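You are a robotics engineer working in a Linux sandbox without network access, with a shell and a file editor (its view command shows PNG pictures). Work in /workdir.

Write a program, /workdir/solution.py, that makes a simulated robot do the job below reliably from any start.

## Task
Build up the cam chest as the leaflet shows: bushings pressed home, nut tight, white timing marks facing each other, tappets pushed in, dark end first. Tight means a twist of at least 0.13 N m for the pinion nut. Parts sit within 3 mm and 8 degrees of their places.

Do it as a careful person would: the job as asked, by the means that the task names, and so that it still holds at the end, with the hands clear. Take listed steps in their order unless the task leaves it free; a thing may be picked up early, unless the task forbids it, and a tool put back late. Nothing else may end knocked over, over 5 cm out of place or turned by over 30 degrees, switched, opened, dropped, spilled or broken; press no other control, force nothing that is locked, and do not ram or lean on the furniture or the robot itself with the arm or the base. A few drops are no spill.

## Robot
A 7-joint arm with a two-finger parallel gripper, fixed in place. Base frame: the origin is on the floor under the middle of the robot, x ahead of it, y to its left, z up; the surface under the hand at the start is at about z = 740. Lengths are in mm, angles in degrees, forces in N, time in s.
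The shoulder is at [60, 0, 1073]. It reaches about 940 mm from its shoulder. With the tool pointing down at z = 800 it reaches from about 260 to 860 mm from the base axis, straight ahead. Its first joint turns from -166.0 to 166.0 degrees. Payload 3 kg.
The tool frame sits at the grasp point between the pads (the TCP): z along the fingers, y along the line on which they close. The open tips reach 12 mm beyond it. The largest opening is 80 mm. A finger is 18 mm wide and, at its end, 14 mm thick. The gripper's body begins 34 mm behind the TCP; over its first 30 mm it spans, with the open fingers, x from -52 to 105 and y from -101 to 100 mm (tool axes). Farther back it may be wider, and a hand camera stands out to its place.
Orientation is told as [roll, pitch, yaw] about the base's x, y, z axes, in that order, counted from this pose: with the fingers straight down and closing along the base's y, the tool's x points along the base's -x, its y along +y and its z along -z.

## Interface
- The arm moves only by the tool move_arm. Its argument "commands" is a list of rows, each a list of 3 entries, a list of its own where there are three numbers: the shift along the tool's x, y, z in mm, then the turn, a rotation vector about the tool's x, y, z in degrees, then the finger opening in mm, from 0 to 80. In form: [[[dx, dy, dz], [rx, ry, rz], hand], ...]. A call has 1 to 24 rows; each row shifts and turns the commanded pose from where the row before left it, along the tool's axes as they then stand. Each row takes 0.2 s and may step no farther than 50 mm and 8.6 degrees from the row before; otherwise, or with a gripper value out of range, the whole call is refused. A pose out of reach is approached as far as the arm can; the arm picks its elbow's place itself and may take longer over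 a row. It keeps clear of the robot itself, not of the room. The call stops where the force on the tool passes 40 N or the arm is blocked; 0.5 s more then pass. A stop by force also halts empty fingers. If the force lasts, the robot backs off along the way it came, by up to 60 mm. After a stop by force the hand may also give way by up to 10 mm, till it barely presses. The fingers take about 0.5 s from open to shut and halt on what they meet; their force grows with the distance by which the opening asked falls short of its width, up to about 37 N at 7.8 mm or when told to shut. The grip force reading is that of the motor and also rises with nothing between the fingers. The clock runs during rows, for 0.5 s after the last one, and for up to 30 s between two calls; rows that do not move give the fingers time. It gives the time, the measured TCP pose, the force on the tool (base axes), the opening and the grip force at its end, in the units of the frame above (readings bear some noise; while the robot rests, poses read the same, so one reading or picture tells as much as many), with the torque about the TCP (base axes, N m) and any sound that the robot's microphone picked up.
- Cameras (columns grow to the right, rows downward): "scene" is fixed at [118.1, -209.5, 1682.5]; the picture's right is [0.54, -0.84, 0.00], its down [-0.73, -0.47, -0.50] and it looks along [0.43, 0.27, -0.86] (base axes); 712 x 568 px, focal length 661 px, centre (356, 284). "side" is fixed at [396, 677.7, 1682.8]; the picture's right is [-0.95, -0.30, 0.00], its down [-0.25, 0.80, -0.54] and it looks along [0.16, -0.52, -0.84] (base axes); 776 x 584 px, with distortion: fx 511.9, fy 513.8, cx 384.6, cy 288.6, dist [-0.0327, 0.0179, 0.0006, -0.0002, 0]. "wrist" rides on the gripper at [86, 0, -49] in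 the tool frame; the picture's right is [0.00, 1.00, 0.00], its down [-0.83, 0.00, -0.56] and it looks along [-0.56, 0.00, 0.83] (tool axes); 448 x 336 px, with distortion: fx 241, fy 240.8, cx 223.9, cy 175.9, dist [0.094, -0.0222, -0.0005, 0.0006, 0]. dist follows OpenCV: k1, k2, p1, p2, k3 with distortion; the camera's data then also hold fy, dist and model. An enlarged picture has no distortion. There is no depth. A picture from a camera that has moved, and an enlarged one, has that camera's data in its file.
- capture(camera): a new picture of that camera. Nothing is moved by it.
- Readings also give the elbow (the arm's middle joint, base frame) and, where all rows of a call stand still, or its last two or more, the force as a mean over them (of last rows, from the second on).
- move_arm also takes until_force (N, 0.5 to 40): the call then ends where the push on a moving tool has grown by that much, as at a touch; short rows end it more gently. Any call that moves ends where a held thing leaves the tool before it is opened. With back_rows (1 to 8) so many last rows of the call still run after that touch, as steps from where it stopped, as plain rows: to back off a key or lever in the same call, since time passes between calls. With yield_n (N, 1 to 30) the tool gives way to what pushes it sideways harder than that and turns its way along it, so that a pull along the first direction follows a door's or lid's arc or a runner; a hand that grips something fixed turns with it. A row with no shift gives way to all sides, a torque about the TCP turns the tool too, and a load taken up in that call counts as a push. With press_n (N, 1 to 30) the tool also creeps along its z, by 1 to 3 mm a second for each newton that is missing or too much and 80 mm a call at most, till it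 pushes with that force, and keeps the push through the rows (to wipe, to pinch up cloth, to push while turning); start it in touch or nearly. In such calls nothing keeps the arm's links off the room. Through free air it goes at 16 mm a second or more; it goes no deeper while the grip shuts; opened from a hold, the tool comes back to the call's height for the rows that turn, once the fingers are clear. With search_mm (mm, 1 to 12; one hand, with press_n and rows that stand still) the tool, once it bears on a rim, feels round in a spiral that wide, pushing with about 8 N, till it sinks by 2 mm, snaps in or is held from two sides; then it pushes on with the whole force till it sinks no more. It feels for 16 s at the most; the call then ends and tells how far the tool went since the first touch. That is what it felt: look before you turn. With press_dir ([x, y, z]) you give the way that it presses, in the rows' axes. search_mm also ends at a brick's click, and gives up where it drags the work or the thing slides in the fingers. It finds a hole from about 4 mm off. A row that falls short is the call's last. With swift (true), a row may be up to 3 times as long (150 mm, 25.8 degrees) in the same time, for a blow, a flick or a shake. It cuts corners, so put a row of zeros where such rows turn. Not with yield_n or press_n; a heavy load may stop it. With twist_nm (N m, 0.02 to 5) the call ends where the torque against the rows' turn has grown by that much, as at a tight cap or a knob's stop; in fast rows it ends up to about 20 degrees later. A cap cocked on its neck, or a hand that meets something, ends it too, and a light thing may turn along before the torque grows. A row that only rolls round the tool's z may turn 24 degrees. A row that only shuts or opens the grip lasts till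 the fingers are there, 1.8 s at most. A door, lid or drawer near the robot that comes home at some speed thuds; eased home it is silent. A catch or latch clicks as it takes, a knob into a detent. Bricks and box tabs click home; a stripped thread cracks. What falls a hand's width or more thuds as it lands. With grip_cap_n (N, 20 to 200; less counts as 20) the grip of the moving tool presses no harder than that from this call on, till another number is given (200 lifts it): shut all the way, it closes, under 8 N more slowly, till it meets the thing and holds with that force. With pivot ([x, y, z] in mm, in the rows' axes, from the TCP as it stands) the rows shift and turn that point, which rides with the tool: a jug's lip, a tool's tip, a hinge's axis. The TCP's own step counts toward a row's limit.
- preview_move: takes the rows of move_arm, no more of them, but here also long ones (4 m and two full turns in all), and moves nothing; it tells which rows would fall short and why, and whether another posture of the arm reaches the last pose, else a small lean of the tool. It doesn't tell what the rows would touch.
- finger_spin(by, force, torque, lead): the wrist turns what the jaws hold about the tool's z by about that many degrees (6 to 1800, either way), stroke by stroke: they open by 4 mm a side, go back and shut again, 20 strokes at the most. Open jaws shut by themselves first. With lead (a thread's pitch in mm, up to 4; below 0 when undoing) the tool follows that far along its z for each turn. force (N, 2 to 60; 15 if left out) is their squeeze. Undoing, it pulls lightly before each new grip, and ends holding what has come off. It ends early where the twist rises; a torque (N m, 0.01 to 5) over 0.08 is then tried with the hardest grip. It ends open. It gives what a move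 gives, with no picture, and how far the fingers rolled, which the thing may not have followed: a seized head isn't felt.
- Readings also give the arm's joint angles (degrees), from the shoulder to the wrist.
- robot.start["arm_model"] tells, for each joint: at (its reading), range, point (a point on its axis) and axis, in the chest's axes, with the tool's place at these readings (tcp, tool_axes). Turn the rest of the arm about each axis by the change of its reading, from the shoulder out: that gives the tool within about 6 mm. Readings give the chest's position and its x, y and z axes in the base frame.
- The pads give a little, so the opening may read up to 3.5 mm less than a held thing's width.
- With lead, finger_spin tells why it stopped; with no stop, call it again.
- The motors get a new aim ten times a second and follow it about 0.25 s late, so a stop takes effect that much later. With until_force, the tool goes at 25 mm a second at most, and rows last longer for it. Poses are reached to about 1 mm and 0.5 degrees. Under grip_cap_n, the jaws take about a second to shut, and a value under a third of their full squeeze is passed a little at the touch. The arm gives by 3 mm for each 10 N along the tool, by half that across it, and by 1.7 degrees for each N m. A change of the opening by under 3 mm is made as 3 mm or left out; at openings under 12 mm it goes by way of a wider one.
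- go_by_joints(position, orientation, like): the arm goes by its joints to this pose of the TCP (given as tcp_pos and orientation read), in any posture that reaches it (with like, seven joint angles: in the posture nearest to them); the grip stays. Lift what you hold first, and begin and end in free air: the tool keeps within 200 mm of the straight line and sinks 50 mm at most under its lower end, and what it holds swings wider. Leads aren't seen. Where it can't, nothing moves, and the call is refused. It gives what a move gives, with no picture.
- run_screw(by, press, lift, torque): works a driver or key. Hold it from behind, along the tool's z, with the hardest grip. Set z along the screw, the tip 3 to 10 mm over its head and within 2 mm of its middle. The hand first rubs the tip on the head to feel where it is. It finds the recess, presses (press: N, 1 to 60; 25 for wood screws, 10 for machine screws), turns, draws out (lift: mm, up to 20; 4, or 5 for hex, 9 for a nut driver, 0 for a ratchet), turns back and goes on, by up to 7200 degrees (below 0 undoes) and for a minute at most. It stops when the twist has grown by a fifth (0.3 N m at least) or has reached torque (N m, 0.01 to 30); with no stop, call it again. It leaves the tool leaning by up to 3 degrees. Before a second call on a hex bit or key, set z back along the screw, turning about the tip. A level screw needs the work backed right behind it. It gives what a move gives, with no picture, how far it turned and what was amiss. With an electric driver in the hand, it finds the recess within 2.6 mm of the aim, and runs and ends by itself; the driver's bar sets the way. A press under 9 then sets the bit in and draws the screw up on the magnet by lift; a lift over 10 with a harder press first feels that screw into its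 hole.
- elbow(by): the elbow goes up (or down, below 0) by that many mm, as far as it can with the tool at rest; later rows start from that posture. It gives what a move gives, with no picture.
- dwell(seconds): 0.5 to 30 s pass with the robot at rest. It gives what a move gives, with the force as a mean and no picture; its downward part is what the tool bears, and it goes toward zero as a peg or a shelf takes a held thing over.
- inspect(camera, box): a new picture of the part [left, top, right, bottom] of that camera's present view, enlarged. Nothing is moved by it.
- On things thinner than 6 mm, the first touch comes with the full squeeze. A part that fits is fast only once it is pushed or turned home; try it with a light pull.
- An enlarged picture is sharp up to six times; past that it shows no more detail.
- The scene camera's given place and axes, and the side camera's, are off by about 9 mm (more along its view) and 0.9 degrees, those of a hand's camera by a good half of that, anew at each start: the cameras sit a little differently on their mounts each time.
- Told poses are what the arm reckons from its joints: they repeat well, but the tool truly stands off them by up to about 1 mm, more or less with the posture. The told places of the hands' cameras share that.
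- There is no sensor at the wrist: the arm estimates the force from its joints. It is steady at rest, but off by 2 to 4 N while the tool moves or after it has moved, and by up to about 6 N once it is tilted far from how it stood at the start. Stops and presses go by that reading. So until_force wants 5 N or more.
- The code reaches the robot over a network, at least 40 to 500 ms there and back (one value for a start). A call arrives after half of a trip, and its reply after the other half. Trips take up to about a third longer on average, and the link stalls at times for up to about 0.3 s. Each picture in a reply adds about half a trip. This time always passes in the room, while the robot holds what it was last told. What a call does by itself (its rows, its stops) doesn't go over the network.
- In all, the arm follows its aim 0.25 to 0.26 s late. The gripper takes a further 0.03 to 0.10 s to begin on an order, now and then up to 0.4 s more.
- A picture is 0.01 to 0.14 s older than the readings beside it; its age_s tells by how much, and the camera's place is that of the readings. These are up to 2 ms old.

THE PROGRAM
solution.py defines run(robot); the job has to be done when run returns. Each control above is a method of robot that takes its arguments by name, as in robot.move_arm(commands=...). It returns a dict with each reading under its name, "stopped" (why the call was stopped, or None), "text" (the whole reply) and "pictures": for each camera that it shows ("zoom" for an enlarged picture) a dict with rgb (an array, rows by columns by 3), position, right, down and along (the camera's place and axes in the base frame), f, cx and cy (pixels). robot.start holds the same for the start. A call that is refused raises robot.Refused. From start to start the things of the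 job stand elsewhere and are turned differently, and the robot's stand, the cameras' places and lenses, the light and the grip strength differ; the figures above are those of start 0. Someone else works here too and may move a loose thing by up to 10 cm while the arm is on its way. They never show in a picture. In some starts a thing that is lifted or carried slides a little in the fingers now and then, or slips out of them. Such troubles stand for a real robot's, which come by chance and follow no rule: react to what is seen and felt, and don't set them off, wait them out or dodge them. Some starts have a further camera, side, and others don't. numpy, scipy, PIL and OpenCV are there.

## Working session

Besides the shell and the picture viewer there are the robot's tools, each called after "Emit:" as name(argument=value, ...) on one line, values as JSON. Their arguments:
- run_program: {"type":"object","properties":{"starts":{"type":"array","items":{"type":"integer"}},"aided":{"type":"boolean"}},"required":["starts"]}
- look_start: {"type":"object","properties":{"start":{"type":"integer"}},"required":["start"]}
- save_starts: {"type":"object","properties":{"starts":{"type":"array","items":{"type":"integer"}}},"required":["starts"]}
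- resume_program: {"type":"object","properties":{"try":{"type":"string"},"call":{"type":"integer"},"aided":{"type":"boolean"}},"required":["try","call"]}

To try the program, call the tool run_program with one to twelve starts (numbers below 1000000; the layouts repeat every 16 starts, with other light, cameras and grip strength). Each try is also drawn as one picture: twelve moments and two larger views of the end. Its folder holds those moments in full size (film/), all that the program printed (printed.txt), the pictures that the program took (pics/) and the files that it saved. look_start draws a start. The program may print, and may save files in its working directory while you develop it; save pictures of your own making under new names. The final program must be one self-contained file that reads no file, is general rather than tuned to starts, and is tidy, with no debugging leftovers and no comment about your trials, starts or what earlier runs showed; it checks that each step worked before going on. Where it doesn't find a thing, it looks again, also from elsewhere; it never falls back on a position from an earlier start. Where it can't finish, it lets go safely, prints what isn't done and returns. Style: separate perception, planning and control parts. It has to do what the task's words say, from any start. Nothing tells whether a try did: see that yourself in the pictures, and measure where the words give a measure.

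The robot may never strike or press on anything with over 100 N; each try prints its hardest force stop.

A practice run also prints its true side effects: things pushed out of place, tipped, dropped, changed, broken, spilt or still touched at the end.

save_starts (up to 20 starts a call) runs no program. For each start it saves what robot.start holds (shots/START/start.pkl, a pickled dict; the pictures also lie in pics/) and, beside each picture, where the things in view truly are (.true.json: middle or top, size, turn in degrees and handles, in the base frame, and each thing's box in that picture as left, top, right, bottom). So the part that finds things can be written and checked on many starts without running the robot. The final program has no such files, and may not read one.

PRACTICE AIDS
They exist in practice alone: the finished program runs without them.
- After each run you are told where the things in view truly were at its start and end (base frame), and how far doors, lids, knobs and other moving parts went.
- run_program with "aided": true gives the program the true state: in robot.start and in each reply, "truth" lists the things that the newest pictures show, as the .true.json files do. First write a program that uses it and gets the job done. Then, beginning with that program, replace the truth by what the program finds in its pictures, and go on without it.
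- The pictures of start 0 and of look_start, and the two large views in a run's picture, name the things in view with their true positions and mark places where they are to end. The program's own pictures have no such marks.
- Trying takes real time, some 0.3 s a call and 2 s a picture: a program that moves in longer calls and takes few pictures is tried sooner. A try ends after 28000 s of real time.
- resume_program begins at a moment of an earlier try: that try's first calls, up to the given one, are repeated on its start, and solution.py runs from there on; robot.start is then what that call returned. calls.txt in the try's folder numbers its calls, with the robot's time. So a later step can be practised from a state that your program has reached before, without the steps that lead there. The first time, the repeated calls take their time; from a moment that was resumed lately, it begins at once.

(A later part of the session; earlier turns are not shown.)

```bash
cd /workdir; sed -n 480,860p solution.py
```

```text
        self.lines, self.middle = np.vstack([*outlines, *more]), vec(0, 0, 0)

    def edges(self, eye):
        return np.vstack([self.lines, *(placed(self.load.edges(slot.local(eye)), slot) for slot in self.slots)])


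def tray(name, size, pegs=(), holes=(), rests=(), outlines=(), **load):
    corner, height = vec(*size[:2]) / 2, size[2]
    solids = [Box((*-corner, 0), (*corner, height)), *rests]
    solids += [Tube(radius, 0, top, frame=Pose((0, y, 0))) for y, radius, top in pegs]
    plate = np.vstack([rectangle(-corner, corner, height, 3)] + [ring(vec(x, y, height), 7.6) for x, y in holes])
    peg_tops = [ring(vec(0, y, top), radius, spacing=0.7) for y, radius, top in pegs]
    return Fixture(name, solids, [plate, *outlines], peg_tops, **load)


def leaflet():
    card = Pose((0, 0, 4.3), turn(28.4 * EY))
    sides = [placed(stroke((0, y, 0), (0, y, 200), 3), card) for y in (-210, 210)]
    return Fixture("leaflet", [Box((0, -211, -4), (6, 211, 300), card), Box((0, -211, 0), (160, 211, 6))],
                   [placed(stroke((0, -210, 0), (0, 210, 0), 3), card)], sides)


ROW = (-69, -23, 23, 69)
LEAFLET = leaflet()
TRAYS = [
    tray("tappet tray", (70, 190, 7.8),
         rests=[Box((x - 4, y - 9, 0), (x + 4, y + 9, 22)) for x in (-20, 20) for y in ROW],
         outlines=[np.vstack([rectangle((-33, y - 9.7), (24.3, y + 9.7), 27, 3) for y in ROW])],
         load=TAPPET, slots=[Pose((33, y, 27), turn(-90 * EY)) for y in ROW]),
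    tray("shim tray", (45, 190, 7.8), rests=[Box((-13, y - 9, 0), (13, y + 9, 15.7)) for y in ROW],
         outlines=[np.vstack([ring(vec(0, y, 19), 13.4, spacing=2) for y in ROW])],
         load=SHIM, slots=[Pose((0, y, 15.7)) for y in ROW]),
    tray("gear tray", (140, 150, 21.8), holes=itertools.product((-40, 40), (-45, 45))),
    tray("bushing tray", (50, 190, 7.8), pegs=[(y, 4.3, 15) for y in ROW]),
    tray("worm tray", (50, 190, 7.8), pegs=[(65, 3.4, 19), (0, 2.3, 15)]),
]
NEEDED = {**dict.fromkeys(GEARS.values(), 1), BUSHING: 4, WORM: 1, NUT: 1, PINION: 1, SHIM: 4, TAPPET: 4}

USUAL_CAMERA = Pose((86, 0, -48.7), np.array([[0, 1, 0], [-0.8268, 0, -0.5625], [-0.5625, 0, 0.8268]]).T)
FINGER_TIP = 12.0
HAND_BODY = [Box((-18, -101, -64), (18, 101, -34)), Box((-32, -103, -104), (32, 103, -64)),
             Box((-52, -18, -86), (-28, 18, -46)), Box((32, -14, -104), (100, 14, -68)),
             Box((-15, -13, -33), (15, 13, -4), USUAL_CAMERA)]


def finger_boxes(opening):
    """The two fingers in the tool's frame: each is thin at its end and thicker at its root."""
    half = opening / 2
    return [box for side in (1, -1) for box in (
        Box((-9, side * half, -7), (9, side * (half + 14.5), FINGER_TIP)),
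        Box((-10, side * half, -14), (10, side * (half + 19.5), -7)),
        Box((-10.5, side * (half + 5), -34), (10.5, side * (half + 26), -14)))]


# ======================================================================================
# Perception
# ======================================================================================

class Rig:
    """What is peculiar to this robot: what its joints' readings are off by, where in the tool's frame the hand camera
    is told to be, how it truly sits on that place, and how it renders grey."""

    def __init__(self, kinematics):
        self.kinematics, self.offsets, self.mount = kinematics, np.zeros(7), Pose()
        self.told_camera, self.tellings = USUAL_CAMERA, 0
        self.white = np.float32([1, 0.85, 0.71])

    def note_camera(self, told):
        """Takes one more telling of the camera's pose in the tool's frame into the mean."""
        self.tellings += 1
        self.told_camera = self.told_camera.towards(told, 1 / self.tellings)

    def correction(self, joints):
        """What takes a told pose of the hand to the true one in that posture."""
        return self.kinematics.forward(joints + self.offsets)[0] @ self.kinematics.forward(joints)[0].inverse()


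def grain_of(image, strictness=1.0):
    """Each pixel's edge as a complex number: twice the direction across it, and a length from 0 (none) to 1."""
    across, down = (cv2.Sobel(image, cv2.CV_32F, *order, scale=1 / 8) for order in ((1, 0), (0, 1)))

    def total(product):
        return cv2.transform(product, np.ones((1, 3), np.float32))

    xx, yy, xy = total(across * across), total(down * down), total(across * down)
    faint = strictness * (1.5 + 0.02 * np.sqrt(total(image * image)))
    grain = (xx - yy + 2j * xy) / (xx + yy + faint ** 2 + 0.3 * cv2.blur(xx + yy, (5, 5)))
    grain[[0, -1]] = grain[:, [0, -1]] = 0
    return grain.astype(np.complex64)


class View:
    """One undistorted picture of the hand camera."""

    def __init__(self, picture, rig, joints, opening):
        self.rgb = np.asarray(picture["rgb"], np.uint8)
        axes = np.array([picture["right"], picture["down"], picture["along"]], float).T
        self.told = Pose(picture["position"], Rotation.from_matrix(axes).as_matrix())
        self.rig, self.joints, self.opening = rig, joints, opening
        self.f = float(picture["f"])
        self.centre = vec(picture["cx"], picture["cy"]) - 0.5
        self.size = vec(self.rgb.shape[1], self.rgb.shape[0])
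        self.locate()

    def locate(self):
        """Works out where the hand and the camera truly were, from what is now known of the rig."""
        corrected = self.rig.correction(self.joints) @ self.told
        self.tool, self.camera = corrected @ self.rig.told_camera.inverse(), corrected @ self.rig.mount
        self.fingers = [box.moved(self.tool) for box in finger_boxes(self.opening)]

    @property
    @lru_cache(16)
    def smooth(self):
        return cv2.GaussianBlur(self.rgb.astype(np.float32), (0, 0), 0.8)

    @cached_property
    def grain(self):
        return grain_of(self.smooth) * self.clear_of(self.fingers)

    def clear_of(self, solids):
        """A mask of the pixels that show none of these solids."""
        coarse = np.stack(np.meshgrid(*(np.arange(1.5, n, 4) for n in self.size)), -1)
        points = (self.camera.p + 1000 * self.rays(coarse)).reshape(-1, 3)
        hidden = np.any([solid.hides(points, self.camera.p, 1) for solid in solids], 0).reshape(coarse.shape[:2])
        return cv2.resize(hidden.astype(np.float32), self.rgb.shape[1::-1]) == 0

    def project(self, points):
        local = self.camera.local(points)
        return self.centre + self.f * local[..., :2] / np.maximum(local[..., 2:], 1.0)

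    def shows(self, pixels, border=3):
        return ((pixels >= border) & (pixels <= self.size - 1 - border)).all(-1)

    def scale(self, point):
        """Pixels per mm at that point."""
        return self.f / max(self.camera.local(point)[2], 1.0)

    def rays(self, pixels):
        flat = (np.asarray(pixels, float) - self.centre) / self.f
        return np.concatenate([flat, np.ones_like(flat[..., :1])], -1) @ self.camera.R.T

    def onto_level(self, pixels, height):
        eye, rays = self.camera.p, self.rays(pixels)
        return eye + rays * (height - eye[2]) / np.minimum(rays[..., 2:], -1e-3)

    def sees(self, point, border=3, screens=()):
        return bool(self.shows(self.project(point), border)
                    and not any(solid.hides(point[None], self.camera.p)[0] for solid in [*self.fingers, *screens]))

    def agreement(self, pixels, normals, shifts):
        """How well the picture's grain follows these edges, for each shift of them: about 0 by chance, 1 at best."""
        stride = vec(1, self.size[0])
        places = (np.rint(pixels) @ stride).astype(int) + (np.rint(shifts) @ stride).astype(int)[:, None]
        grain = self.grain.take(places, mode="clip")
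        wanted = (normals[:, 0] - 1j * normals[:, 1]) ** 2
        wanted -= wanted.sum() / max(len(wanted), 1)
        return (grain @ wanted.astype(np.complex64)).real / max(np.abs(wanted).sum(), 30)

    def sample(self, pixels):
        """The colours at an array (rows, columns, 2) of pixels."""
        pixels = pixels.astype(np.float32)
        return cv2.remap(self.smooth, pixels, None, cv2.INTER_LINEAR, borderMode=cv2.BORDER_REPLICATE)

    def trace(self, shape, pose, screens=()):
        """The shape's visible edges: their points, their pixels and their normals in the picture."""
        eye = self.camera.p
        edges = unhidden(placed(shape.edges(pose.local(eye)), pose), eye, [*self.fingers, *screens], 0.7)
        pixels = self.project(edges[:, 0])
        along = unit(self.project(edges[:, 0] + 0.05 * edges[:, 1]) - pixels)
        keep = self.shows(pixels)
        return edges[keep, 0], pixels[keep], along[keep, ::-1] * (-1, 1)

    def nearest_edges(self, pixels, normals, reach):
        """Along each normal, the offset of the likeliest edge within about `reach` pixels, and a weight for it."""
        step = 0.5 if reach < 3 else 1.0
        offsets = np.arange(-np.ceil(2.5 * reach + 2), np.ceil(2.5 * reach + 2) + 0.1, step)
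        line = pixels[:, None] + offsets[:, None] * normals[:, None]
        aside = 1.5 * normals[:, None, ::-1] * (-1, 1)
        left, middle, right = self.sample(line - aside), self.sample(line), self.sample(line + aside)
        profile = (left + middle + right) / 3
        across = norm(profile[:, 2:] - profile[:, :-2]) / (2 * step)
        along = norm(right - left)[:, 1:-1] / 3
        faint = 2.0 + 0.025 * norm(profile[:, 1:-1])
        strength = across ** 2 / (across ** 2 + 3 * along ** 2 + faint ** 2)
        peak = (across[:, 1:-1] >= across[:, :-2]) & (across[:, 1:-1] > across[:, 2:])
        weights = peak * strength[:, 1:-1] * np.exp(-0.5 * (offsets[2:-2] / reach) ** 2)
        rows, best = np.arange(len(pixels)), weights.argmax(1)
        a, b, c = (across[rows, best + k] for k in range(3))
        between_samples = np.clip((a - c) / np.minimum(a - 2 * b + c, -1e-6), -1, 1)
        return offsets[best + 2] + 0.5 * step * between_samples, weights[rows, best]

    def misfit(self, shape, pose, reach, screens=()):
        """Edge points, the directions in which the picture would shift them, by how many mm, and weights."""
        points, pixels, normals = self.trace(shape, pose, screens)
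        if len(points) == 0:
            return np.zeros((0, 3)), np.zeros((0, 3)), np.zeros(0), np.zeros(0)
        camera = self.camera
        scales = self.f / camera.local(points)[:, 2]
        offsets, weights = self.nearest_edges(pixels, normals, max(0.9, reach * scales.mean()))
        depthward = -((pixels - self.centre) * normals).sum(1) / self.f
        return points, np.c_[normals, depthward] @ camera.R.T, offsets / scales, weights


def motion_rows(points, directions, about):
    """How far a shift (mm) and a turn (degrees) about a point carry each point along its direction."""
    return np.c_[directions, np.radians(np.cross(points - about, directions))]


def fit_pose(shape, pose, views, reaches, freedom, screens=(), about=None):
    """Moves a shape onto the edges in the views. Freedom: how far it may shift and turn in the axes of `about`.

    Gives the pose and its support: the share of the edges that the pictures bear out, in the weakest direction.
    """
    middle, size = pose @ shape.middle, norm(shape.lines[:, 0] - shape.middle).max()
    about = about or Pose(middle)
    before = [[solid for solid in screens if solid.hides(middle[None], view.camera.p, size)[0]] for view in views]
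    stiffness = np.diag(1 / np.maximum(np.array(freedom, float), 1e-4) ** 2)
    moved = np.zeros(6)
    for reach in reaches:
        misfits = [view.misfit(shape, pose, reach, solids) for view, solids in zip(views, before)]
        if sum(len(misfit[0]) for misfit in misfits) < 10:
            return pose, 0.0
        points, directions, gaps, weights = map(np.concatenate, zip(*misfits))
        rows = motion_rows(about.local(points), directions @ about.R, moved[:3])
        weighted = rows.T * weights / (3 * reach) ** 2
        step = np.linalg.solve(weighted @ rows + stiffness, weighted @ gaps - stiffness @ moved)
        pose = pose.turned(turn(about.R @ step[3:]), about @ moved[:3]).shifted(about.R @ step[:3])
        moved += step
    shares = np.linalg.solve(directions.T @ directions + np.eye(3),
                             directions.T * weights @ directions + weights.mean() * np.eye(3))
    return pose, float(np.linalg.eigvals(shares).real.min()) * min(1, len(points) / 40)


def calibrate_roughly(chest, pose, sightings, rig):
    """Makes the chest's poses as spotted in single views agree, by moving the camera's mount."""
    marks = np.array([*chest.patches.values(), *(vec(x, y, chest.WALL_TOP) for x, y in chest.BOSSES)])
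    seen = [(view, view.project(spotted @ marks)) for view, spotted in sightings]

    def unpack(x):
        rig.mount = Pose(x[4:7], turn(x[7:]))
        for view, _ in seen:
            view.locate()
        return Pose(pose.p + x[:3], yawed(x[3]) @ pose.R)

    def misses(x):
        points = unpack(x) @ marks
        return np.concatenate([(view.project(points) - pixels).ravel() for view, pixels in seen]
                              + [x / vec(20, 20, 10, 5, 8, 8, 8, 0.7, 0.7, 0.7)])

    return unpack(least_squares(misses, np.zeros(10), loss="soft_l1").x)


def calibrate(chest, pose, views, rig):
    """Fits the chest's pose, the camera's mount and the joints' offsets together to views from several sides."""
    def equations(view, reach):
        points, directions, gaps, weights = view.misfit(chest, pose, reach)
        _, pivots, axes = rig.kinematics.forward(view.joints)
        by_joints = [motion_rows(points, directions, pivot)[:, 3:] @ axis for pivot, axis in zip(pivots, axes)]
        by_mount = motion_rows(view.camera.local(points), directions @ view.camera.R, 0)
        return np.c_[motion_rows(points, directions, pose.p), -by_mount, -np.transpose(by_joints)], gaps, weights

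    stiffness = np.diag(1 / vec(20, 20, 5, 1e-3, 1e-3, 5, 8, 8, 8, 1, 1, 1, *[0.1] * 7) ** 2)
    for reach in (6, 6, 5, 5, 4, 4, 3, 3, 2, 2, 1.5, 1, 1, 0.7, 0.5, 0.4, 0.4):
        rows, gaps, weights = map(np.concatenate, zip(*(equations(view, reach) for view in views)))
        weighted = rows.T * weights / (3 * reach) ** 2
        pull = stiffness @ np.r_[np.zeros(12), rig.offsets]
        step = np.linalg.solve(weighted @ rows + stiffness, weighted @ gaps - pull)
        pose = pose.turned(turn(step[3:6]), pose.p).shifted(step[:3])
        rig.mount, rig.offsets = rig.mount @ Pose(step[6:9], turn(step[9:12])), rig.offsets + step[12:]
        for view in views:
            view.locate()
    return pose, float(weights.mean())


PAINTS = ("red", "yellow", "green", "blue")
COLOURS = {
    "red": ((-16, 16), (0.4, 1)), "yellow": ((38, 64), (0.45, 1)),
    "green": ((80, 165), (0.22, 1)), "blue": ((195, 255), (0.3, 1)),
    "bronze": ((15, 41), (0.42, 1)), "brass": ((39, 70), (0.3, 1)), "steel": ((0, 360), (0, 0.42)),
}


def colour_mask(rgb, name):
    """Where an image has that colour's range of hue and saturation."""
    hue, saturation, value = cv2.split(cv2.cvtColor(np.asarray(rgb, np.float32) / 255, cv2.COLOR_RGB2HSV))
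    (low, high), (palest, deepest) = COLOURS[name]
    return ((hue - low) % 360 <= high - low) & (saturation >= palest) & (saturation <= deepest) & (value > 0.06)


def colour_spots(view, name, height, smallest, largest):
    """Where spots of that colour and area (in square mm) would lie at that height."""
    mask = colour_mask(view.smooth / view.rig.white, name)
    _, _, stats, middles = cv2.connectedComponentsWithStats(mask.astype(np.uint8))
    spots = view.onto_level(middles[1:], height)
    return [spot for spot, area in zip(spots, stats[1:, cv2.CC_STAT_AREA])
            if smallest < area / view.scale(spot) ** 2 < largest]


def spot_chest(chest, view, bench):
    """The chest's rough pose from the pattern of its four coloured patches, or None."""
    spots = {name: colour_spots(view, name, bench + chest.BLOCK_TOP, 40, 450) for name in PAINTS}
    eye, best, best_count = view.camera.p, None, 2.2
    for one, other in itertools.combinations(PAINTS, 2):
        span = chest.patches[other] - chest.patches[one]
        for a, b in itertools.product(spots[one], spots[other]):
            scale = norm(b - a) / norm(span)
            if abs(scale - 1) < 0.2:
                R = yawed(heading(b - a) - heading(span))
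                pose = Pose(eye + (a - eye) / scale - R @ chest.patches[one], R)
                misses = [norm(eye + (spots[name] - eye) / scale - pose @ patch).min()
                          for name, patch in chest.patches.items() if spots[name]]
                if (count := np.exp(-np.square(misses) / 100).sum()) > best_count:
                    best, best_count = pose, count
    if best is None:
        return None
    pose, support = fit_pose(chest, best, [view], (5, 4, 3, 2, 1.5, 1, 1), (20, 20, 20, 0, 0, 5))
    return pose if support > 0.28 else None


def guess_chest(overview, bench):
    """A first guess at the chest: on the bench where the fixed camera looks."""
    eye, gaze = np.array(overview["position"]), np.array(overview["along"])
    place = eye + gaze * (bench - eye[2]) / gaze[2]
    return Thing(Chest(), Pose(place, yawed(heading(place))))


def grain_map(views, frame, low, high, height, cell):
    """The views' mean grain on a level plane: columns run along the frame's x, rows along its y."""
    size = tuple(np.ceil((np.array(high) - low) / cell).astype(int).tolist())
    total, count = np.zeros(size[::-1], np.complex64), np.full(size[::-1], 0.5, np.float32)
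    for view in views:
        camera = view.camera
        plane = np.c_[cell * camera.R.T @ frame.R[:, :2], camera.local(frame @ vec(*low, height))]
        to_picture = np.r_[view.f * plane[:2] + np.outer(view.centre, plane[2]), plane[2:]]
        flags = cv2.INTER_LINEAR | cv2.WARP_INVERSE_MAP
        clear = view.clear_of(view.fingers).astype(np.uint8)
        seen = cv2.erode(cv2.warpPerspective(clear, to_picture, size, flags=flags), None)
        left, top, width, depth = cv2.boundingRect(seen)
        if min(width, depth) > 5:
            part = np.s_[top:top + depth, left:left + width]
            total[part] += seen[part] * grain_of(cv2.warpPerspective(view.smooth, to_picture, size, flags=flags)[part])
            count += seen
    return total / count


def find_fixture(fixture, views, frame, low, high, yaws, taken=()):
    """A fixture where it is likeliest between two corners of a frame on the bench, away from those taken."""
    cell, reach = 2.0, int(norm(fixture.outlines[0][:, 0, :2]).max() / 2) + 2
    grains = [grain_map(views, frame, low, high, outline[0, 0, 2], cell) for outline in fixture.outlines]
    grain = cv2.copyMakeBorder(np.dstack(grains).view(np.float32), *[reach] * 4, cv2.BORDER_CONSTANT)
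    best = best_yaw = 0
    for yaw in yaws:
        stencil = np.zeros((2 * reach + 1, 2 * reach + 1, len(grains)), np.complex64)
        for layer, outline in enumerate(fixture.outlines):
            points, tangents = placed(outline, Pose(R=yawed(yaw))).transpose(1, 2, 0)
            columns, rows = np.rint(points[:2] / cell).astype(int) + reach
            np.add.at(stencil, (rows, columns, layer), (tangents[1] - 1j * tangents[0]) ** 2 / len(outline))
        score = cv2.matchTemplate(grain, stencil.view(np.float32), cv2.TM_CCORR)
        best, best_yaw = np.maximum(score, best), np.where(score > best, yaw, best_yaw)
    poses = [frame @ Pose((*(low + cell * pixel), 0), yawed(best_yaw[pixel[1], pixel[0]] + flip))
             for pixel in peaks(best, 12, 0.05) for flip in (0, 180)]
    poses = [pose for pose in poses if all(other.solids[0].distance(pose.p) > 15 for other in taken)]

    def best_fit(starts):
        fits = []
        for pose in starts:
            near = [view for view in views if view.shows(view.project(pose @ fixture.lines[::10, 0])).mean() > 0.2]
            fits.append(Thing(fixture, *fit_pose(fixture, pose, near, (3, 2, 1, 1), (8, 8, 0, 0, 0, 3))))
        return max(fits, key=lambda fit: fit.support)

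    rough = best_fit([pose @ Pose(y * EY) for pose in poses[:6] or [frame] for y in (0, -9, 9, -18, 18)]).pose
    count = int(fixture.solids[0].half[1] / 8)
    rough = best_fit([rough @ Pose(8 * i * EY) for i in range(-count, count + 1)]).pose
    return best_fit([rough @ Pose((x, y, 0)) for x, y in itertools.product((0, -8, 8), repeat=2)])


def follow_tray(tray, views, screens):
    """A tray where the views show its plate, if that plainly isn't where it was."""
    plate = Fixture(tray.kind.name, [], tray.kind.outlines[:1])
    views = [view for view in views if len(view.trace(plate, tray.pose, screens)[0]) > 25]
    if len(views) < 2:
```

```bash
cd /workdir; sed -n 860,1220p solution.py
```

```text
    if len(views) < 2:
        return tray
    fits = [fit_pose(plate, tray.pose @ Pose((x, y, 0)), views, (2, 1.5, 1, 0.6), (4, 4, 0, 0, 0, 3), screens)
            for x, y in itertools.product((0, -6, 6, -12, 12, -18, 18), repeat=2)]
    pose, support = max(fits, key=lambda fit: fit[1])
    return replace(tray, pose=pose) if support > 2 * fits[0][1] + 0.15 else tray


def peaks(score, spacing, least):
    """The pixels with the highest scores, best first, no two nearer than the spacing."""
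    score, found = score.astype(np.float32), []
    while (best := cv2.minMaxLoc(score))[1] > least:
        found.append(best[3])
        cv2.circle(score, best[3], int(spacing), least - 1, -1)
    return np.array(found, int).reshape(-1, 2)


def busy_spots(view, height, known):
    """Pixels round which edges of all directions gather, as at a small part, away from the known solids."""
    scale = view.scale(view.onto_level(view.size / 2, height))
    clear = view.clear_of([*known, *view.fingers])
    grain = grain_of(view.smooth, 2.0)
    grain *= np.abs(grain) * clear
    layers = np.dstack([grain.real, grain.imag, np.abs(grain)])
    real, imaginary, size = cv2.split(cv2.GaussianBlur(layers, (0, 0), 7 * scale))
    busy = size - np.hypot(real, imaginary)
    return peaks(busy * (busy > 0.85 * ndimage.maximum_filter(busy, int(9 * scale))), 16 * scale, 0.045)


def spots_round(view, place, radius):
    """Evenly spread pixels within about that many mm of a place."""
    steps = np.arange(-radius, radius + 1, 20)
    pixels = view.project(place) + view.scale(place) * np.array(list(itertools.product(steps, steps)))
    return pixels[view.shows(pixels)]


def spin_by_marks(kind, pose, views, screens=()):
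    """Turns a gear about its axis till its white marks lie where the views show them. Also gives how plain they are."""
    angles = np.arange(360.0)
    spots = (np.array(kind.mark_radii)[:, None, None] * level(angles) + (kind.face[1] + 0.3) * EZ).reshape(-1, 3)
    total, count = np.zeros(360), np.full(360, 0.5)
    for view in views:
        eye, pixels = view.camera.p, view.project(pose @ spots).reshape(-1, 360, 2)
        solids = [*Thing(kind, pose).solids, *view.fingers, *screens]
        hidden = np.any([solid.hides(pose @ spots, eye) for solid in solids], 0)
        seen = (view.shows(pixels) & ~hidden.reshape(-1, 360)).all(0)
        pale = np.log((view.sample(pixels) / view.rig.white).min(-1) + 8)
        contrast = pale - np.maximum(np.roll(pale, 14, 1), np.roll(pale, -14, 1))
        total += seen * np.sort(contrast, 0)[:3].mean(0).clip(0)
        count += seen
    white = ndimage.gaussian_filter1d(total / count, 3, mode="wrap")
    evidence = white - 0.25 * white.max() * (1 - 0.5 / count)
    score = sum(np.interp(angles + mark, angles, evidence, period=360) for mark in kind.marks)
    spin = angles[score.argmax()]
    return pose @ Pose(R=yawed(spin)), score.max() - score[np.abs(wrap(angles - spin)) > 20].max()


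def marked_side(kind, pose, views, screens):
    """A gear whose two sides differ only by a mark, turned over if the side that should bear it is seen bare."""
    def evidence(way):
        facing = np.mean([np.clip(2 * unit(view.camera.p - way.p) @ way.axis, 0, 1) for view in views] or 0)
        return spin_by_marks(kind, way, views, screens)[1] - 0.15 * facing

    return max(pose, pose @ Pose(kind.length * EZ, turn(180 * level(kind.marks[0]))), key=evidence)


def placed_along(kind, pose, views):
    """A part that is easily misplaced along its axis or end for end, where the views agree best with it."""
    options = []
    for way in (pose, pose @ Pose(kind.length * EZ, turn(180 * EX))):
        traces = [(view, *view.trace(kind, way)) for view in views]
        for shift in np.outer(0.7 * np.arange(-kind.length, kind.length), way.axis):
            score = sum(view.agreement(view.project(points + shift), normals, np.zeros((1, 2)))[0]
                        for view, points, _, normals in traces)
            options.append((score, way.shifted(shift)))
    return max(options, key=lambda option: option[0])[1]


def fit_part(kind, pose, views, screens=(), freedom=(4, 4, 4, 15, 15, 15), about=None, spin_known=False):
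    """A part at its exact pose, from a rough one."""
    pose, _ = fit_pose(kind, pose, views, (2.5, 2, 1.5, 1.5, 1, 1), freedom, screens, about)
    starts = [pose]
    if kind.marks and pose.axis[2] > -0.1:
        starts = [pose] * spin_known + [spin_by_marks(kind, pose, views, screens)[0]]
    fits = [fit_pose(kind, start, views, (1.5, 1, 0.7, 0.5, 0.4, 0.4), freedom, screens, about) for start in starts]
    return Thing(kind, *max(fits, key=lambda fit: fit[1]))


def sight_in_hand(kind, hold, contact, view, screens):
    """A held part's pose in the tool's frame, as a view shows it. It may have slid or turned between the pads.

    One view tells little of distances along its line of sight, so any but an upright slide counts only if it is plain.
    """
    held = view.tool @ hold
    pads = Pose(held @ contact, view.tool.R @ turn(heading(view.tool.R[2, ::-2]) * EY))
    if len(view.trace(kind, held, screens)[0]) < 40:
        return hold

    def best_fit(starts, slide):
        starts = [held.turned(turn(pitch * pads.R[:, 1]), pads.p).shifted(pads.R @ (aside, 0, up))
                  for aside, up, pitch in starts]
        freedom = (slide, 0.15, 3, 0.5, 6, 2)
        fits = [fit_pose(kind, start, [view], (2.5, 2, 1.5, 1, 1, 0.7, 0.5, 0.4), freedom, screens, pads)
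                for start in starts]
        return max(((support - 0.004 * norm(pose.p - held.p) - 0.003 * angle_between(pose.axis, held.axis), pose)
                    for pose, support in fits), key=lambda found: found[0])

    merit, pose = best_fit(itertools.product([0], (0, 3, -3, -6, -9), [0]), 0.3)
    freer = best_fit(itertools.product([0], (0, -4, 4), (0, -10, 10)), 4)
    if max(merit, freer[0]) < Finder.SURE:
        freer = best_fit(itertools.product((-7, 0, 7), (-9, -3, 3, 9), range(-45, 46, 15)), 4)
    if freer[0] > merit + 0.07:
        merit, pose = freer
    return view.tool.inverse() @ pose if merit > Finder.PRESENT else hold


def rest_axes(kind, tilt):
    """The ways that a part may be turned when it rests with this tilt."""
    if tilt % 180 == 0:
        return [turn(tilt * EY) @ yawed(spin) for spin in kind.spins]
    yaws = range(0, 180 if kind.reversible and tilt == 90 else 360, 12 if 30 < tilt < 150 else 24)
    return [yawed(yaw) @ turn(tilt * EY) @ yawed(30) for yaw in yaws]


def hunch_at(kind, tilt, view, pixel, ground, reach=12):
    """The resting pose near that pixel that agrees best with one view, and its score."""
    axes, anchor = rest_axes(kind, tilt), kind.face[1] * EZ if kind.colour in PAINTS else kind.middle
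    rise = ((axes[0] @ anchor)[2] - kind.lowest(axes[0])) * EZ
    spot = ground.hit(view.camera.p - rise, view.rays(pixel)) + rise
    scale = view.scale(spot)
    steps = np.arange(-int(reach * scale), int(reach * scale) + 1, 2 if scale * kind.radius > 22 else 1)
    shifts = np.stack(np.meshgrid(steps, steps), -1).reshape(-1, 2)
    best = (-1.0, None)
    for R in axes:
        _, pixels, normals = view.trace(kind, Pose(spot - R @ anchor, R))
        every = 1 + len(pixels) // 90
        scores = view.agreement(pixels[::every], normals[::every], shifts)
        if scores.max() > best[0]:
            best = (scores.max(), Pose(view.onto_level(pixel + shifts[scores.argmax()], spot[2]) - R @ anchor, R))
    return best


def sweep(kind, pose, view, views, screens, bench):
    """Slides a pose found in one view along its line of sight till the other views agree best with it."""
    middle = pose @ kind.middle
    sight = view.camera.p - middle
    lifts = np.arange(max(-24, round(bench - pose.p[2] - kind.lowest(pose.R)) - 6), 46)[:, None] * sight / sight[2]
    scores, count = np.zeros(len(lifts)), 0.5
    for other in views:
        if norm(other.told.p - view.told.p) > 20 and other.sees(middle, 8, screens):
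            _, pixels, normals = other.trace(kind, pose)
            scores += other.agreement(pixels, normals, other.project(middle + lifts) - other.project(middle))
            count += 1
    best = (scores - 0.002 * np.abs(lifts[:, 2])).argmax()
    return scores[best] / count, pose.shifted(lifts[best])


def has_its_colour(kind, pose, views):
    """Whether the part's face has its colour in half of the views. Tipped metal mirrors the bench, so it passes."""
    if kind.colour not in PAINTS and pose.axis[2] < 0.7:
        return True
    votes = []
    for view in views:
        spots = unhidden(ring((kind.face[1] + 0.1) * EZ, kind.face[0]), pose.local(view.camera.p), kind.solids)
        pixels = view.project(unhidden(placed(spots, pose), view.camera.p, view.fingers)[:, 0])
        if view.shows(pixels).sum() > 5:
            colour = np.median(view.sample(pixels[view.shows(pixels)][None]), 1, keepdims=True)
            votes += [colour_mask(colour / view.rig.white, kind.colour).item()] * bool(colour.max() < 250)
    return 2 * sum(votes) >= len(votes)


def credit(kind, pose, views, screens):
    """How far a fit's support can be trusted: fully only if several views show much of the part, in its colour."""
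    shares = [len(view.trace(kind, pose, screens)[0]) / len(kind.edges(pose.local(view.camera.p))) for view in views]
    return min(1.0, np.minimum(shares, 0.55).sum() / 0.8) * (1.0 if has_its_colour(kind, pose, views) else 0.5)


def make_out(kind, pose, views, screens):
    """A part that is thought to be at about that pose, with as much support as can be trusted."""
    part = fit_part(kind, pose, views, screens)
    if kind is PINION:
        part = fit_part(kind, marked_side(kind, part.pose, views, screens), views, screens)
    elif kind in (BUSHING, TAPPET):
        rival = fit_part(kind, placed_along(kind, part.pose, views), views, screens)
        part = max(part, rival, key=lambda fit: fit.support)
    return replace(part, support=part.support * credit(kind, part.pose, views, screens))


def balance_white(chest, pose, views, rig):
    """Takes the bare metal between the chest's coloured patches as grey."""
    spots = pose @ np.array([seat @ vec(-48.3, y, chest.BLOCK_TOP) for seat in chest.SEATS.values() for y in (-14, 14)])
    colours = np.vstack([view.sample(view.project(spots)[None])[0][[view.sees(spot) for spot in spots]]
                         for view in views])
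    rig.white = np.median(colours / colours.max(1, keepdims=True).clip(1), 0)


class Ground:
    """What a lost part may have come down on: the bench, the chest and the parts that are in it."""

    def __init__(self, scene):
        self.levels = scene.bench + np.arange(104, -1, -2)
        self.obstacles = Obstacles([solid for thing in (scene.chest, *scene.fitted) for solid in thing.solids])

    def hit(self, start, way=-EZ):
        points = start + np.outer((self.levels - start[2]) / min(way[2], -1e-3), way)
        return points[np.r_[(self.obstacles.distances(points[:-1]) == 0).any(0), True].argmax()]


class Scene:
    """What is known to be on the bench."""

    LOW, HIGH = (-280, -520), (330, 530)

    def __init__(self, chest):
        self.chest, self.fixtures, self.loose, self.fitted = chest, [], [], []

    @property
    def bench(self):
        return self.chest.pose.p[2]

    def missing(self, kind):
        return NEEDED[kind] - sum(part.kind is kind for part in self.loose + self.fitted)

    def loose_ones(self, kind):
        return [part for part in self.loose if part.kind is kind]

    def is_in_chest(self, part):
        return self.chest.kind.SPACE.distance(self.chest.pose.local(part.middle)) < 0

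    def forget(self, part):
        self.loose.remove(min(self.loose, key=lambda known: norm(known.middle - part.middle)))

    def parts_solids(self, but=()):
        return [solid for part in self.loose + self.fitted if part not in but for solid in part.solids]

    def solids(self, but=()):
        return [solid for thing in (self.chest, *self.fixtures) for solid in thing.solids] + self.parts_solids(but)

    def at_rest(self, part):
        """A fitted pose made square to the bench if it nearly is, and kept out of it."""
        pose, tilt = part.pose, angle_between(part.pose.axis, EZ)
        if abs(wrap(tilt, 90)) < 5:
            square = yawed(heading(pose.axis)) @ turn((tilt - wrap(tilt, 90)) * EY) @ EZ
            pose = pose.turned(swing(pose.axis, square), pose @ (part.kind.face[1] * EZ))
        return Thing(part.kind, pose.raised(max(0, self.bench - pose.p[2] - part.kind.lowest(pose.R))), part.support)

    def screens(self):
        """The large solids that may hide a part."""
        return [solid.moved(self.chest.pose) for solid in self.chest.kind.screens] + self.cards()

    def cards(self):
        return [thing.solids[0] for thing in self.fixtures if thing.kind is LEAFLET]

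    def refit(self, part, views):
        """A part at the pose that fresh views give it."""
        screens = self.screens() + self.parts_solids(but=[part])
        return self.at_rest(fit_part(part.kind, part.pose, views, screens, (3, 3, 0.5, 2, 2, 6), spin_known=True))

    def showing(self, part, views):
        """The views that have a part's place in plain sight."""
        screens = self.screens() + self.parts_solids(but=[part])
        return [view for view in views if view.sees(part.middle, 30, screens)]

    def still_there(self, part, views):
        seen = self.refit(part, views)
        return seen.support > Finder.PRESENT and norm(seen.middle - part.middle) < 4

    def recount(self, views):
        """Follows the trays that have been nudged, and forgets the parts whose places are seen empty."""
        self.fixtures = [follow_tray(thing, views, self.screens()) if thing.kind in TRAYS else thing
                         for thing in self.fixtures]
        self.loose = [part for part in self.loose
                      if len(near := self.showing(part, views)) < 2 or self.still_there(part, near)]

    def lined_up(self, part, way, views):
        """A part as the views show it in that place or up to some way out of it, or None."""
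        kind, home, screens = part.kind, part.pose, self.screens() + self.parts_solids()
        freedom = (0.2, 0.2, 3, 0.5, 0.5, 6)
        seen = max((fit_part(kind, home @ Pose(out * EZ, yawed(spin)), views, screens, freedom, home, spin_known=True)
                    for out in np.arange(0, way, 4) for spin in kind.spins), key=lambda fit: fit.support)
        return seen if seen.support > Finder.PRESENT else None

    def find_fixtures(self, views):
        """Finds the leaflet and the trays, and the parts that lie in the trays' slots."""
        frame = self.chest.pose
        self.fixtures = [find_fixture(LEAFLET, views, frame, (120, -350), (350, 350), np.arange(-30, 30, 0.7))]
        for fixture in TRAYS:
            found = find_fixture(fixture, views, frame, self.LOW, self.HIGH, range(0, 180, 3), self.fixtures)
            self.fixtures.append(found)
            for pose in [found.pose @ slot for slot in fixture.slots]:
                near = [view for view in views if view.sees(pose.p)]
                part = fit_part(fixture.load, pose, near, freedom=(3, 3, 2, 3, 3, 3))
                if part.support > Finder.PRESENT:
                    self.loose.append(self.at_rest(part))


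class Finder:
    """Looks in a set of views for the parts that a scene is missing: at the busy spots, and all round a place."""

    SURE, PRESENT, DOUBTFUL = 0.41, 0.33, 0.2

    def __init__(self, scene, views, place=None, radius=0):
        self.scene, self.views, self.screens, self.ground = scene, views, scene.screens(), Ground(scene)
        self.hints = [(view, pixel) for view in views if place is not None
                      for pixel in spots_round(view, place, radius)]
        self.spots = {view: busy_spots(view, scene.bench + 10, self.screens) for view in views}
        self.pass_over(scene.parts_solids())

    def pass_over(self, solids):
        """Drops the busy spots that these solids account for."""
        for view, solid in itertools.product(self.views, solids):
            pixels = self.spots[view]
            self.spots[view] = pixels[~solid.hides(view.onto_level(pixels, self.scene.bench), view.camera.p, 7)]

    def leads(self, kind, tilt):
        if kind.colour in PAINTS and tilt < 80:
            return [(view, view.project(spot)) for view in self.views
                    for spot in colour_spots(view, kind.colour, self.scene.bench + 45, 150, 3500)
                    if view.sees(spot, 0, self.scene.cards())]
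        return [(view, pixel) for view, pixels in self.spots.items() for pixel in pixels] + self.hints

    def candidates(self, kind, tilt):
        """Parts of that kind that seem to rest with about that tilt, best supported first."""
        hunches = [(*hunch_at(kind, tilt, view, pixel, self.ground), view) for view, pixel in self.leads(kind, tilt)]
        swept = [(score, *sweep(kind, pose, view, self.views, self.screens, self.scene.bench))
                 for score, pose, view in sorted(hunches, key=lambda hunch: -hunch[0])[:60]]
        parts, screens = [], self.screens + self.scene.parts_solids()
        for _, _, pose in sorted(swept, key=lambda hunch: -hunch[0] - 1.5 * hunch[1]):
            middle = pose @ kind.middle
            earlier = [part.support for part in parts if norm(part.middle - middle) < 10]
            is_open = len(earlier) < 3 and max(earlier, default=0) < 0.48
            if len(parts) < 12 and is_open and not self.is_known(Thing(kind, pose)):
                near = [view for view in self.views if view.sees(middle, 5, self.screens)]
                parts.append(make_out(kind, pose, near, screens))
        return sorted(parts, key=lambda part: -part.support)

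    def is_known(self, part):
        return any(known.kind is part.kind and norm(known.middle - part.middle) < 6
                   for known in self.scene.loose + self.scene.fitted)

    def is_new(self, part):
        """Whether a part takes up room that nothing else does."""
        scene = self.scene
        solids = [*scene.chest.solids, *scene.parts_solids(), *(fixture.solids[0] for fixture in scene.fixtures)]
        room = min(2, part.kind.length - 4)
        return not self.is_known(part) and all(solid.distance(part.middle) > room for solid in solids)

    def take_stock(self):
        """Adds the missing parts that the views show beyond doubt to the scene, and gives the doubtful ones."""
        doubtful = []
        for rank, kind in itertools.product(range(5), NEEDED):
            if rank < len(kind.tilts) and self.scene.missing(kind):
                for part in self.candidates(kind, kind.tilts[rank]):
                    if part.support > self.SURE and self.scene.missing(kind) and self.is_new(part):
                        self.scene.loose.append(self.scene.at_rest(part))
                        self.pass_over(part.solids)
                    elif part.support > self.DOUBTFUL:
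                        doubtful.append(part)
        return sorted(filter(self.is_new, doubtful), key=lambda part: -part.support)
```

```bash
cd /workdir; sed -n 1220,1500p solution.py
```

```text
# ======================================================================================
# Planning
# ======================================================================================

@dataclass(frozen=True)
class Grip:
    """How a sort of part is taken: across its axis at some height on it, or else by its two ends.

    Bites: how far the tips may reach past that point, best first. Leans: the angles between hand and axis with which
    it can be fitted. Sides: the headings that it offers, if not all. Slack: the tilt from which it rights itself when
    it is put down. Play: how much wider the jaws open. Skew: how far they are out of square with it till they shut.
    Aside: how far it is off the middle of the pads.
    """

    height: float
    width: float
    bites: tuple
    leans: tuple = (0,)
    sides: tuple = ()
    slack: float = 0.0
    play: float = 8.0
    endwise: bool = False
    skew: float = 0.0
    aside: float = 0.0

    @property
    def opening(self):
        return self.width + self.play

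    @property
    def point(self):
        return self.height * EZ

    def tool_on(self, part, side, lean, bite):
        """The tool's pose for this grip. A leaning hand takes a low part with its lower corner."""
        R = part.pose.R @ yawed(side) @ turn(self.skew * EX) @ turn(lean * (EX if self.endwise else EY)) @ DOWN
        height = (part.pose.R @ self.point)[2] - part.kind.lowest(part.pose.R)
        aside = self.aside or -np.clip(10 * R[2, 0] / height, -1, 1) * (9 - 0.75 * height) * (height < 8)
        return Pose(part.pose @ self.point - R @ (aside, 0, FINGER_TIP - bite), R)

    def makeshift(self, skew, aside):
        """A narrower version of the grip, for getting a part out of a tight spot."""
        return replace(self, skew=skew, aside=aside, play=5 + abs(skew) / 3, bites=(7, 4, 2, 0.5, -0.4))

    def clamped(self, hold):
        """A part's pose in the tool's frame once the pads have centred it and squared it up."""
        contact, squared = hold @ self.point, unit(hold.axis * ((0, 1, 0) if self.endwise else (1, 0, 1)))
        return hold.turned(swing(hold.axis, squared), contact).shifted(-contact * EY)


GRIPS = {
    BUSHING: [Grip(15.6, 24.8, (9, 6, 4, 2.5, 0.5), slack=26), Grip(10, 19.5, (6, 2), slack=15, endwise=True)],
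    WORM: [Grip(23, 25, (6, 4), slack=15), Grip(15.5, 30.5, (6, 2), slack=15, endwise=True)],
    PINION: [Grip(5, 30.5, (3.3, 2, 0.7), sides=tuple(80 + np.arange(22) * 180 / 11), slack=20),
             Grip(5, 9.5, (6, 2), slack=15, endwise=True)],
    NUT: [Grip(5.5, 16.6, (3.7, 2.5, 1), sides=tuple(range(0, 360, 15)), slack=20),
          Grip(5.5, 10.5, (5, 2), slack=15, endwise=True)],
    SHIM: [Grip(1.5, 25.3, (4, 0.5, -0.3), sides=tuple(range(0, 360, 10)), slack=25, play=6.7)],
    TAPPET: [Grip(37.5, 18.5, (9.7, 8, 5.5), leans=(90, -90)), Grip(18, 18.5, (8, 4)), Grip(58, 18.5, (8, 4))],
    **dict.fromkeys(GEARS.values(), [Grip(63, 15.5, (9.5, 7, 5), leans=(0, 20, -20, 30, -30, 40, -40)),
                                     Grip(7, 14, (7, 4)), Grip(45, 56, (9, 5))]),
}
MAKESHIFTS = [(0, 0), (0, 6), (0, -6), (12, 0), (-12, 0), (24, 0), (-24, 0)]


@dataclass
class Move:
    """Take a part with the tool at some pose and bring it to a target: its place, or a rest with some tilt."""

    part: Thing
    grip: Grip
    tool: Pose
    target: Pose = None
    tilt: float = None

    @property
    def hold(self):
        return self.tool.inverse() @ self.part.pose

    @property
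    def bite(self):
        return FINGER_TIP - (self.hold @ self.grip.point)[2]

    @property
    def standoff(self):
        """The pose from which the fingers go in over the part. They stay clear of it on their way down to there."""
        own, fingers = Obstacles(self.part.solids), finger_points(self.grip.opening)
        for back in (28, 36, 44):
            pose = self.tool.shifted(-back * self.tool.axis)
            if all(own.distances(pose.raised(up) @ fingers).min() > 7 for up in (0, 8, 16)):
                break
        return pose

    @property
    def final(self):
        return self.tilt is None


@dataclass
class Drag:
    """Press on a part with the tool at some pose and slide it along a way, given as shifts from its place."""

    part: Thing
    tool: Pose
    way: np.ndarray
    final = False


def first(options):
    """The first option that isn't None, if any."""
    return next(filter(None, options), None)


def cheapest(options):
    """The possible ones of some (cost, option) pairs, cheapest first."""
    return sorted((option for option in options if option[0] < np.inf), key=lambda option: option[0])


@cache
def finger_points(opening):
    return np.vstack([box.skin(4) for box in finger_boxes(opening)])


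PAD_POINTS = Box((-8, 0, -6), (8, 0, FINGER_TIP - 1)).skin(2)
BODY_POINTS = np.vstack([box.skin(spacing) for box, spacing in zip(HAND_BODY, (8, 16, 10, 14, 11))])


def eye_at(eye, yaw, pitch):
    """The tool's pose that puts the hand camera at that place."""
    R = yawed(yaw) @ turn(pitch * EY) @ DOWN
    return Pose(eye - R @ USUAL_CAMERA.p, R)


def looking_at(point, distance, yaw, pitch):
    pose = eye_at(point, yaw, pitch)
    return pose.shifted(-distance * pose.R @ USUAL_CAMERA.axis)


class Planner:
    """Chooses holds, places to put things down and routes that keep the hand and the arm clear of the scene."""

    HOVER, LEEWAYS = 200, (6, 3)

    def __init__(self, kinematics, scene):
        self.kinematics, self.scene = kinematics, scene
        self.tried, self.leeway = [], self.LEEWAYS[0]

    def hover(self, tool, height=HOVER):
        """That pose lifted to a height over the bench; by default to where a held part clears all that is on it."""
        return tool.raised(max(0, self.scene.bench + height - tool.p[2]))

    def bearing(self, place):
        return heading(place - self.kinematics.shoulder)

    def lookouts(self):
        """High poses from which to look for the chest, beginning where it is thought to be."""
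        first = self.bearing(self.scene.chest.pose.p)
        middle = vec(*self.kinematics.shoulder[:2], self.scene.bench + 380)
        return [eye_at(middle + out * level(first + aside), first + aside, 12)
                for out in (400, 330) for aside in (0, -25, 25, -50, 50)]

    def chest_stations(self):
        chest = self.scene.chest.pose
        return [looking_at(chest @ vec(10, 0, 60), distance, chest.yaw + yaw, pitch)
                for yaw, pitch, distance in ((0, 30, 300), (-80, 0, 240), (0, 0, 200),
                                             (90, 0, 240), (170, 0, 220), (160, 28, 300))]

    def survey_stations(self):
        """Poses that show the whole bench. For its far half the hand turns so that the camera is outermost."""
        chest, stations = self.scene.chest.pose, []
        for far, places in ((True, (0, 170, 320, 460)), (False, (490, 340, 170, 0, -170, -340, -490)),
                            (True, (-460, -320, -170))):
            for eye in chest @ [(90 if far else -130, y, 340) for y in places]:
                bearing = self.bearing(eye)
                eye -= level(bearing) * max(0, norm((eye - self.kinematics.shoulder)[:2]) - (800 if far else 560))
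                stations.append(eye_at(eye, bearing + 180, 30) if far else eye_at(eye, (bearing + chest.yaw) / 2, 24))
        return stations

    def nooks(self):
        """Places in the chest and on the trays where a lost part is easily overlooked."""
        return ([self.scene.chest.pose @ vec(20, y, 60) for y in (0, -90, 90)],
                [tray.pose @ vec(0, y, 25) for tray in self.scene.fixtures if tray.kind in TRAYS for y in (-50, 50)])

    def stations_round(self, place, distance):
        """Poses with a clear view of a place, each from a side as unlike the earlier ones as can be."""
        obstacles = Obstacles(self.scene.solids())
        screens = [solid for solid in self.scene.screens() if solid.distance(place) > 5]
        stations = [looking_at(place, distance + more, self.bearing(place) + yaw, pitch)
                    for yaw in range(-90, 200, 30) for pitch, more in ((0, 30), (15, 0), (34, 0), (55, 30))]
        stations = [station for _, station in cheapest((self.cost(pose, 80, obstacles), pose) for pose in stations)
                    if not any(solid.hides(place[None], station @ USUAL_CAMERA.p)[0] for solid in screens)]
        sights = []

        def novelty(pose):
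            return min([45] + [angle_between(pose.R @ USUAL_CAMERA.axis, sight) for sight in sights])

        while stations:
            station = max(stations, key=novelty)
            stations.remove(station)
            sights.append(station.R @ USUAL_CAMERA.axis)
            yield station

    def arm_gap(self, joints, obstacles):
        """The least room round the hand's neck, the wrist and the forearm."""
        tool, points, _ = self.kinematics.forward(joints)
        balls = np.vstack([tool @ np.outer((-130, -170, -215), EZ), np.linspace(points[4], points[3], 5)])
        room = np.minimum(obstacles.distances(balls).min(0), balls[:, 2] - self.scene.bench)
        return (room - (50, 52, 65, 95, 90, 80, 80, 90)).min()

    def can_rise(self, tool, above):
        """Whether the overhanging leaflet leaves room to go straight up from a pose to the posture above it."""
        if not self.scene.cards():
            return True
        cards, top = Obstacles(self.scene.cards()), self.hover(tool)
        return (all((cards.gaps(tool.towards(top, share) @ BODY_POINTS) > 8 + 6 * share).all()
                    for share in (1, 0.75, 0.5, 0.25))
                and self.arm_gap(above, cards) > 2)

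    def cost(self, tool, opening, obstacles):
        """How awkward a pose of the hand is: infinite where it would touch something or is out of reach."""
        if tool.axis[2] > -0.4 or self.kinematics.is_too_far(tool):
            return np.inf
        fingers, body = tool @ finger_points(opening), tool @ BODY_POINTS
        if fingers[:, 2].min() < self.scene.bench + 0.7 or body[:, 2].min() < self.scene.bench + 6:
            return np.inf
        finger_gaps = obstacles.gaps(fingers) - 1
        if (finger_gaps < 0).any() or ((body_gaps := obstacles.gaps(body) - self.leeway) < 0).any():
            return np.inf
        above = self.kinematics.solve(self.hover(tool))
        joints = self.kinematics.solve(tool, above)
        margin = min(self.kinematics.margin(above), self.kinematics.margin(joints)) - 3
        if margin < 0 or (arm_gap := self.arm_gap(joints, obstacles)) < 0 or not self.can_rise(tool, above):
            return np.inf
        tight = np.exp(-np.r_[finger_gaps / 3, body_gaps / 8, arm_gap / 20, margin / 10]).sum()
        return tight + angle_between(tool.axis, -EZ) / 30

    def repeat_cost(self, tool):
        """What counts against a pose with which a part has been tried before."""
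        repeats = sum(norm(tool.p - tried.p) < 8 and norm(turn_of(tool.R.T @ tried.R)) < 14 for tried in self.tried)
        return 2 * repeats if repeats < 2 else np.inf

    def pick_cost(self, move, obstacles):
        """Like `cost`, but the way in and the shutting fingers have to be clear too."""
        grip, tool = move.grip, move.tool
        cost = self.cost(tool, grip.opening, obstacles)
        if cost == np.inf or (obstacles.gaps(tool @ finger_points(grip.width)) < 0.2).any():
            return np.inf
        own, hand = Obstacles(move.part.solids), tool @ np.vstack([finger_points(grip.opening), BODY_POINTS])
        if any(own.distances(hand - back * tool.axis).min() < 1.2 for back in (0, 6, 14)):
            return np.inf
        if any(own.distances(tool @ (PAD_POINTS + side * grip.width * EY)).min() > 0.8 for side in (0.5, -0.5)):
            return np.inf
        return cost + 0.2 * self.cost(move.standoff, grip.opening, obstacles) + self.repeat_cost(tool)

    def picks(self, part, grip, leans, obstacles, every_side=False):
        """The costs and ways to pick a part up with these leans, best first."""
        found = []
        for lean in leans:
            sides = [side for side in grip.sides or heading(part.pose.R[2]) + np.arange(0, 360, 10)
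                     if grip.tool_on(part, side, lean, 0).axis[2] < -0.4]
            for rank, bite in enumerate(grip.bites):
                moves = [Move(part, grip, grip.tool_on(part, side, lean, bite)) for side in sides]
                extra = 1.5 * rank + abs(lean) / 60
                options = cheapest((self.pick_cost(move, obstacles) + extra, move) for move in moves)
                found += options if every_side else options[:1]
        return cheapest(found)

    def best_goal(self, step, hold, grip, obstacles, shortfalls=(0,)):
        """The best goal of a step for a part in this hold, as little short of it as need be, or None."""
        for shortfall in shortfalls:
            goals = [goal.shifted(shortfall * goal.axis) for goal in step.goals]
            costs = (self.cost(goal.shifted(goal.axis) @ hold.inverse(), grip.opening, obstacles) for goal in goals)
            if options := cheapest(zip(costs, goals)):
                return options[0][1]
        return None

    def free_spots(self, obstacles, count=3):
        """Roomy places that are easy to reach, away from the bench's edges."""
        grid = np.array(list(itertools.product(range(-190, 151, 20), range(-330, 431, 20), [0])))
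        spots = self.scene.chest.pose @ grid
```

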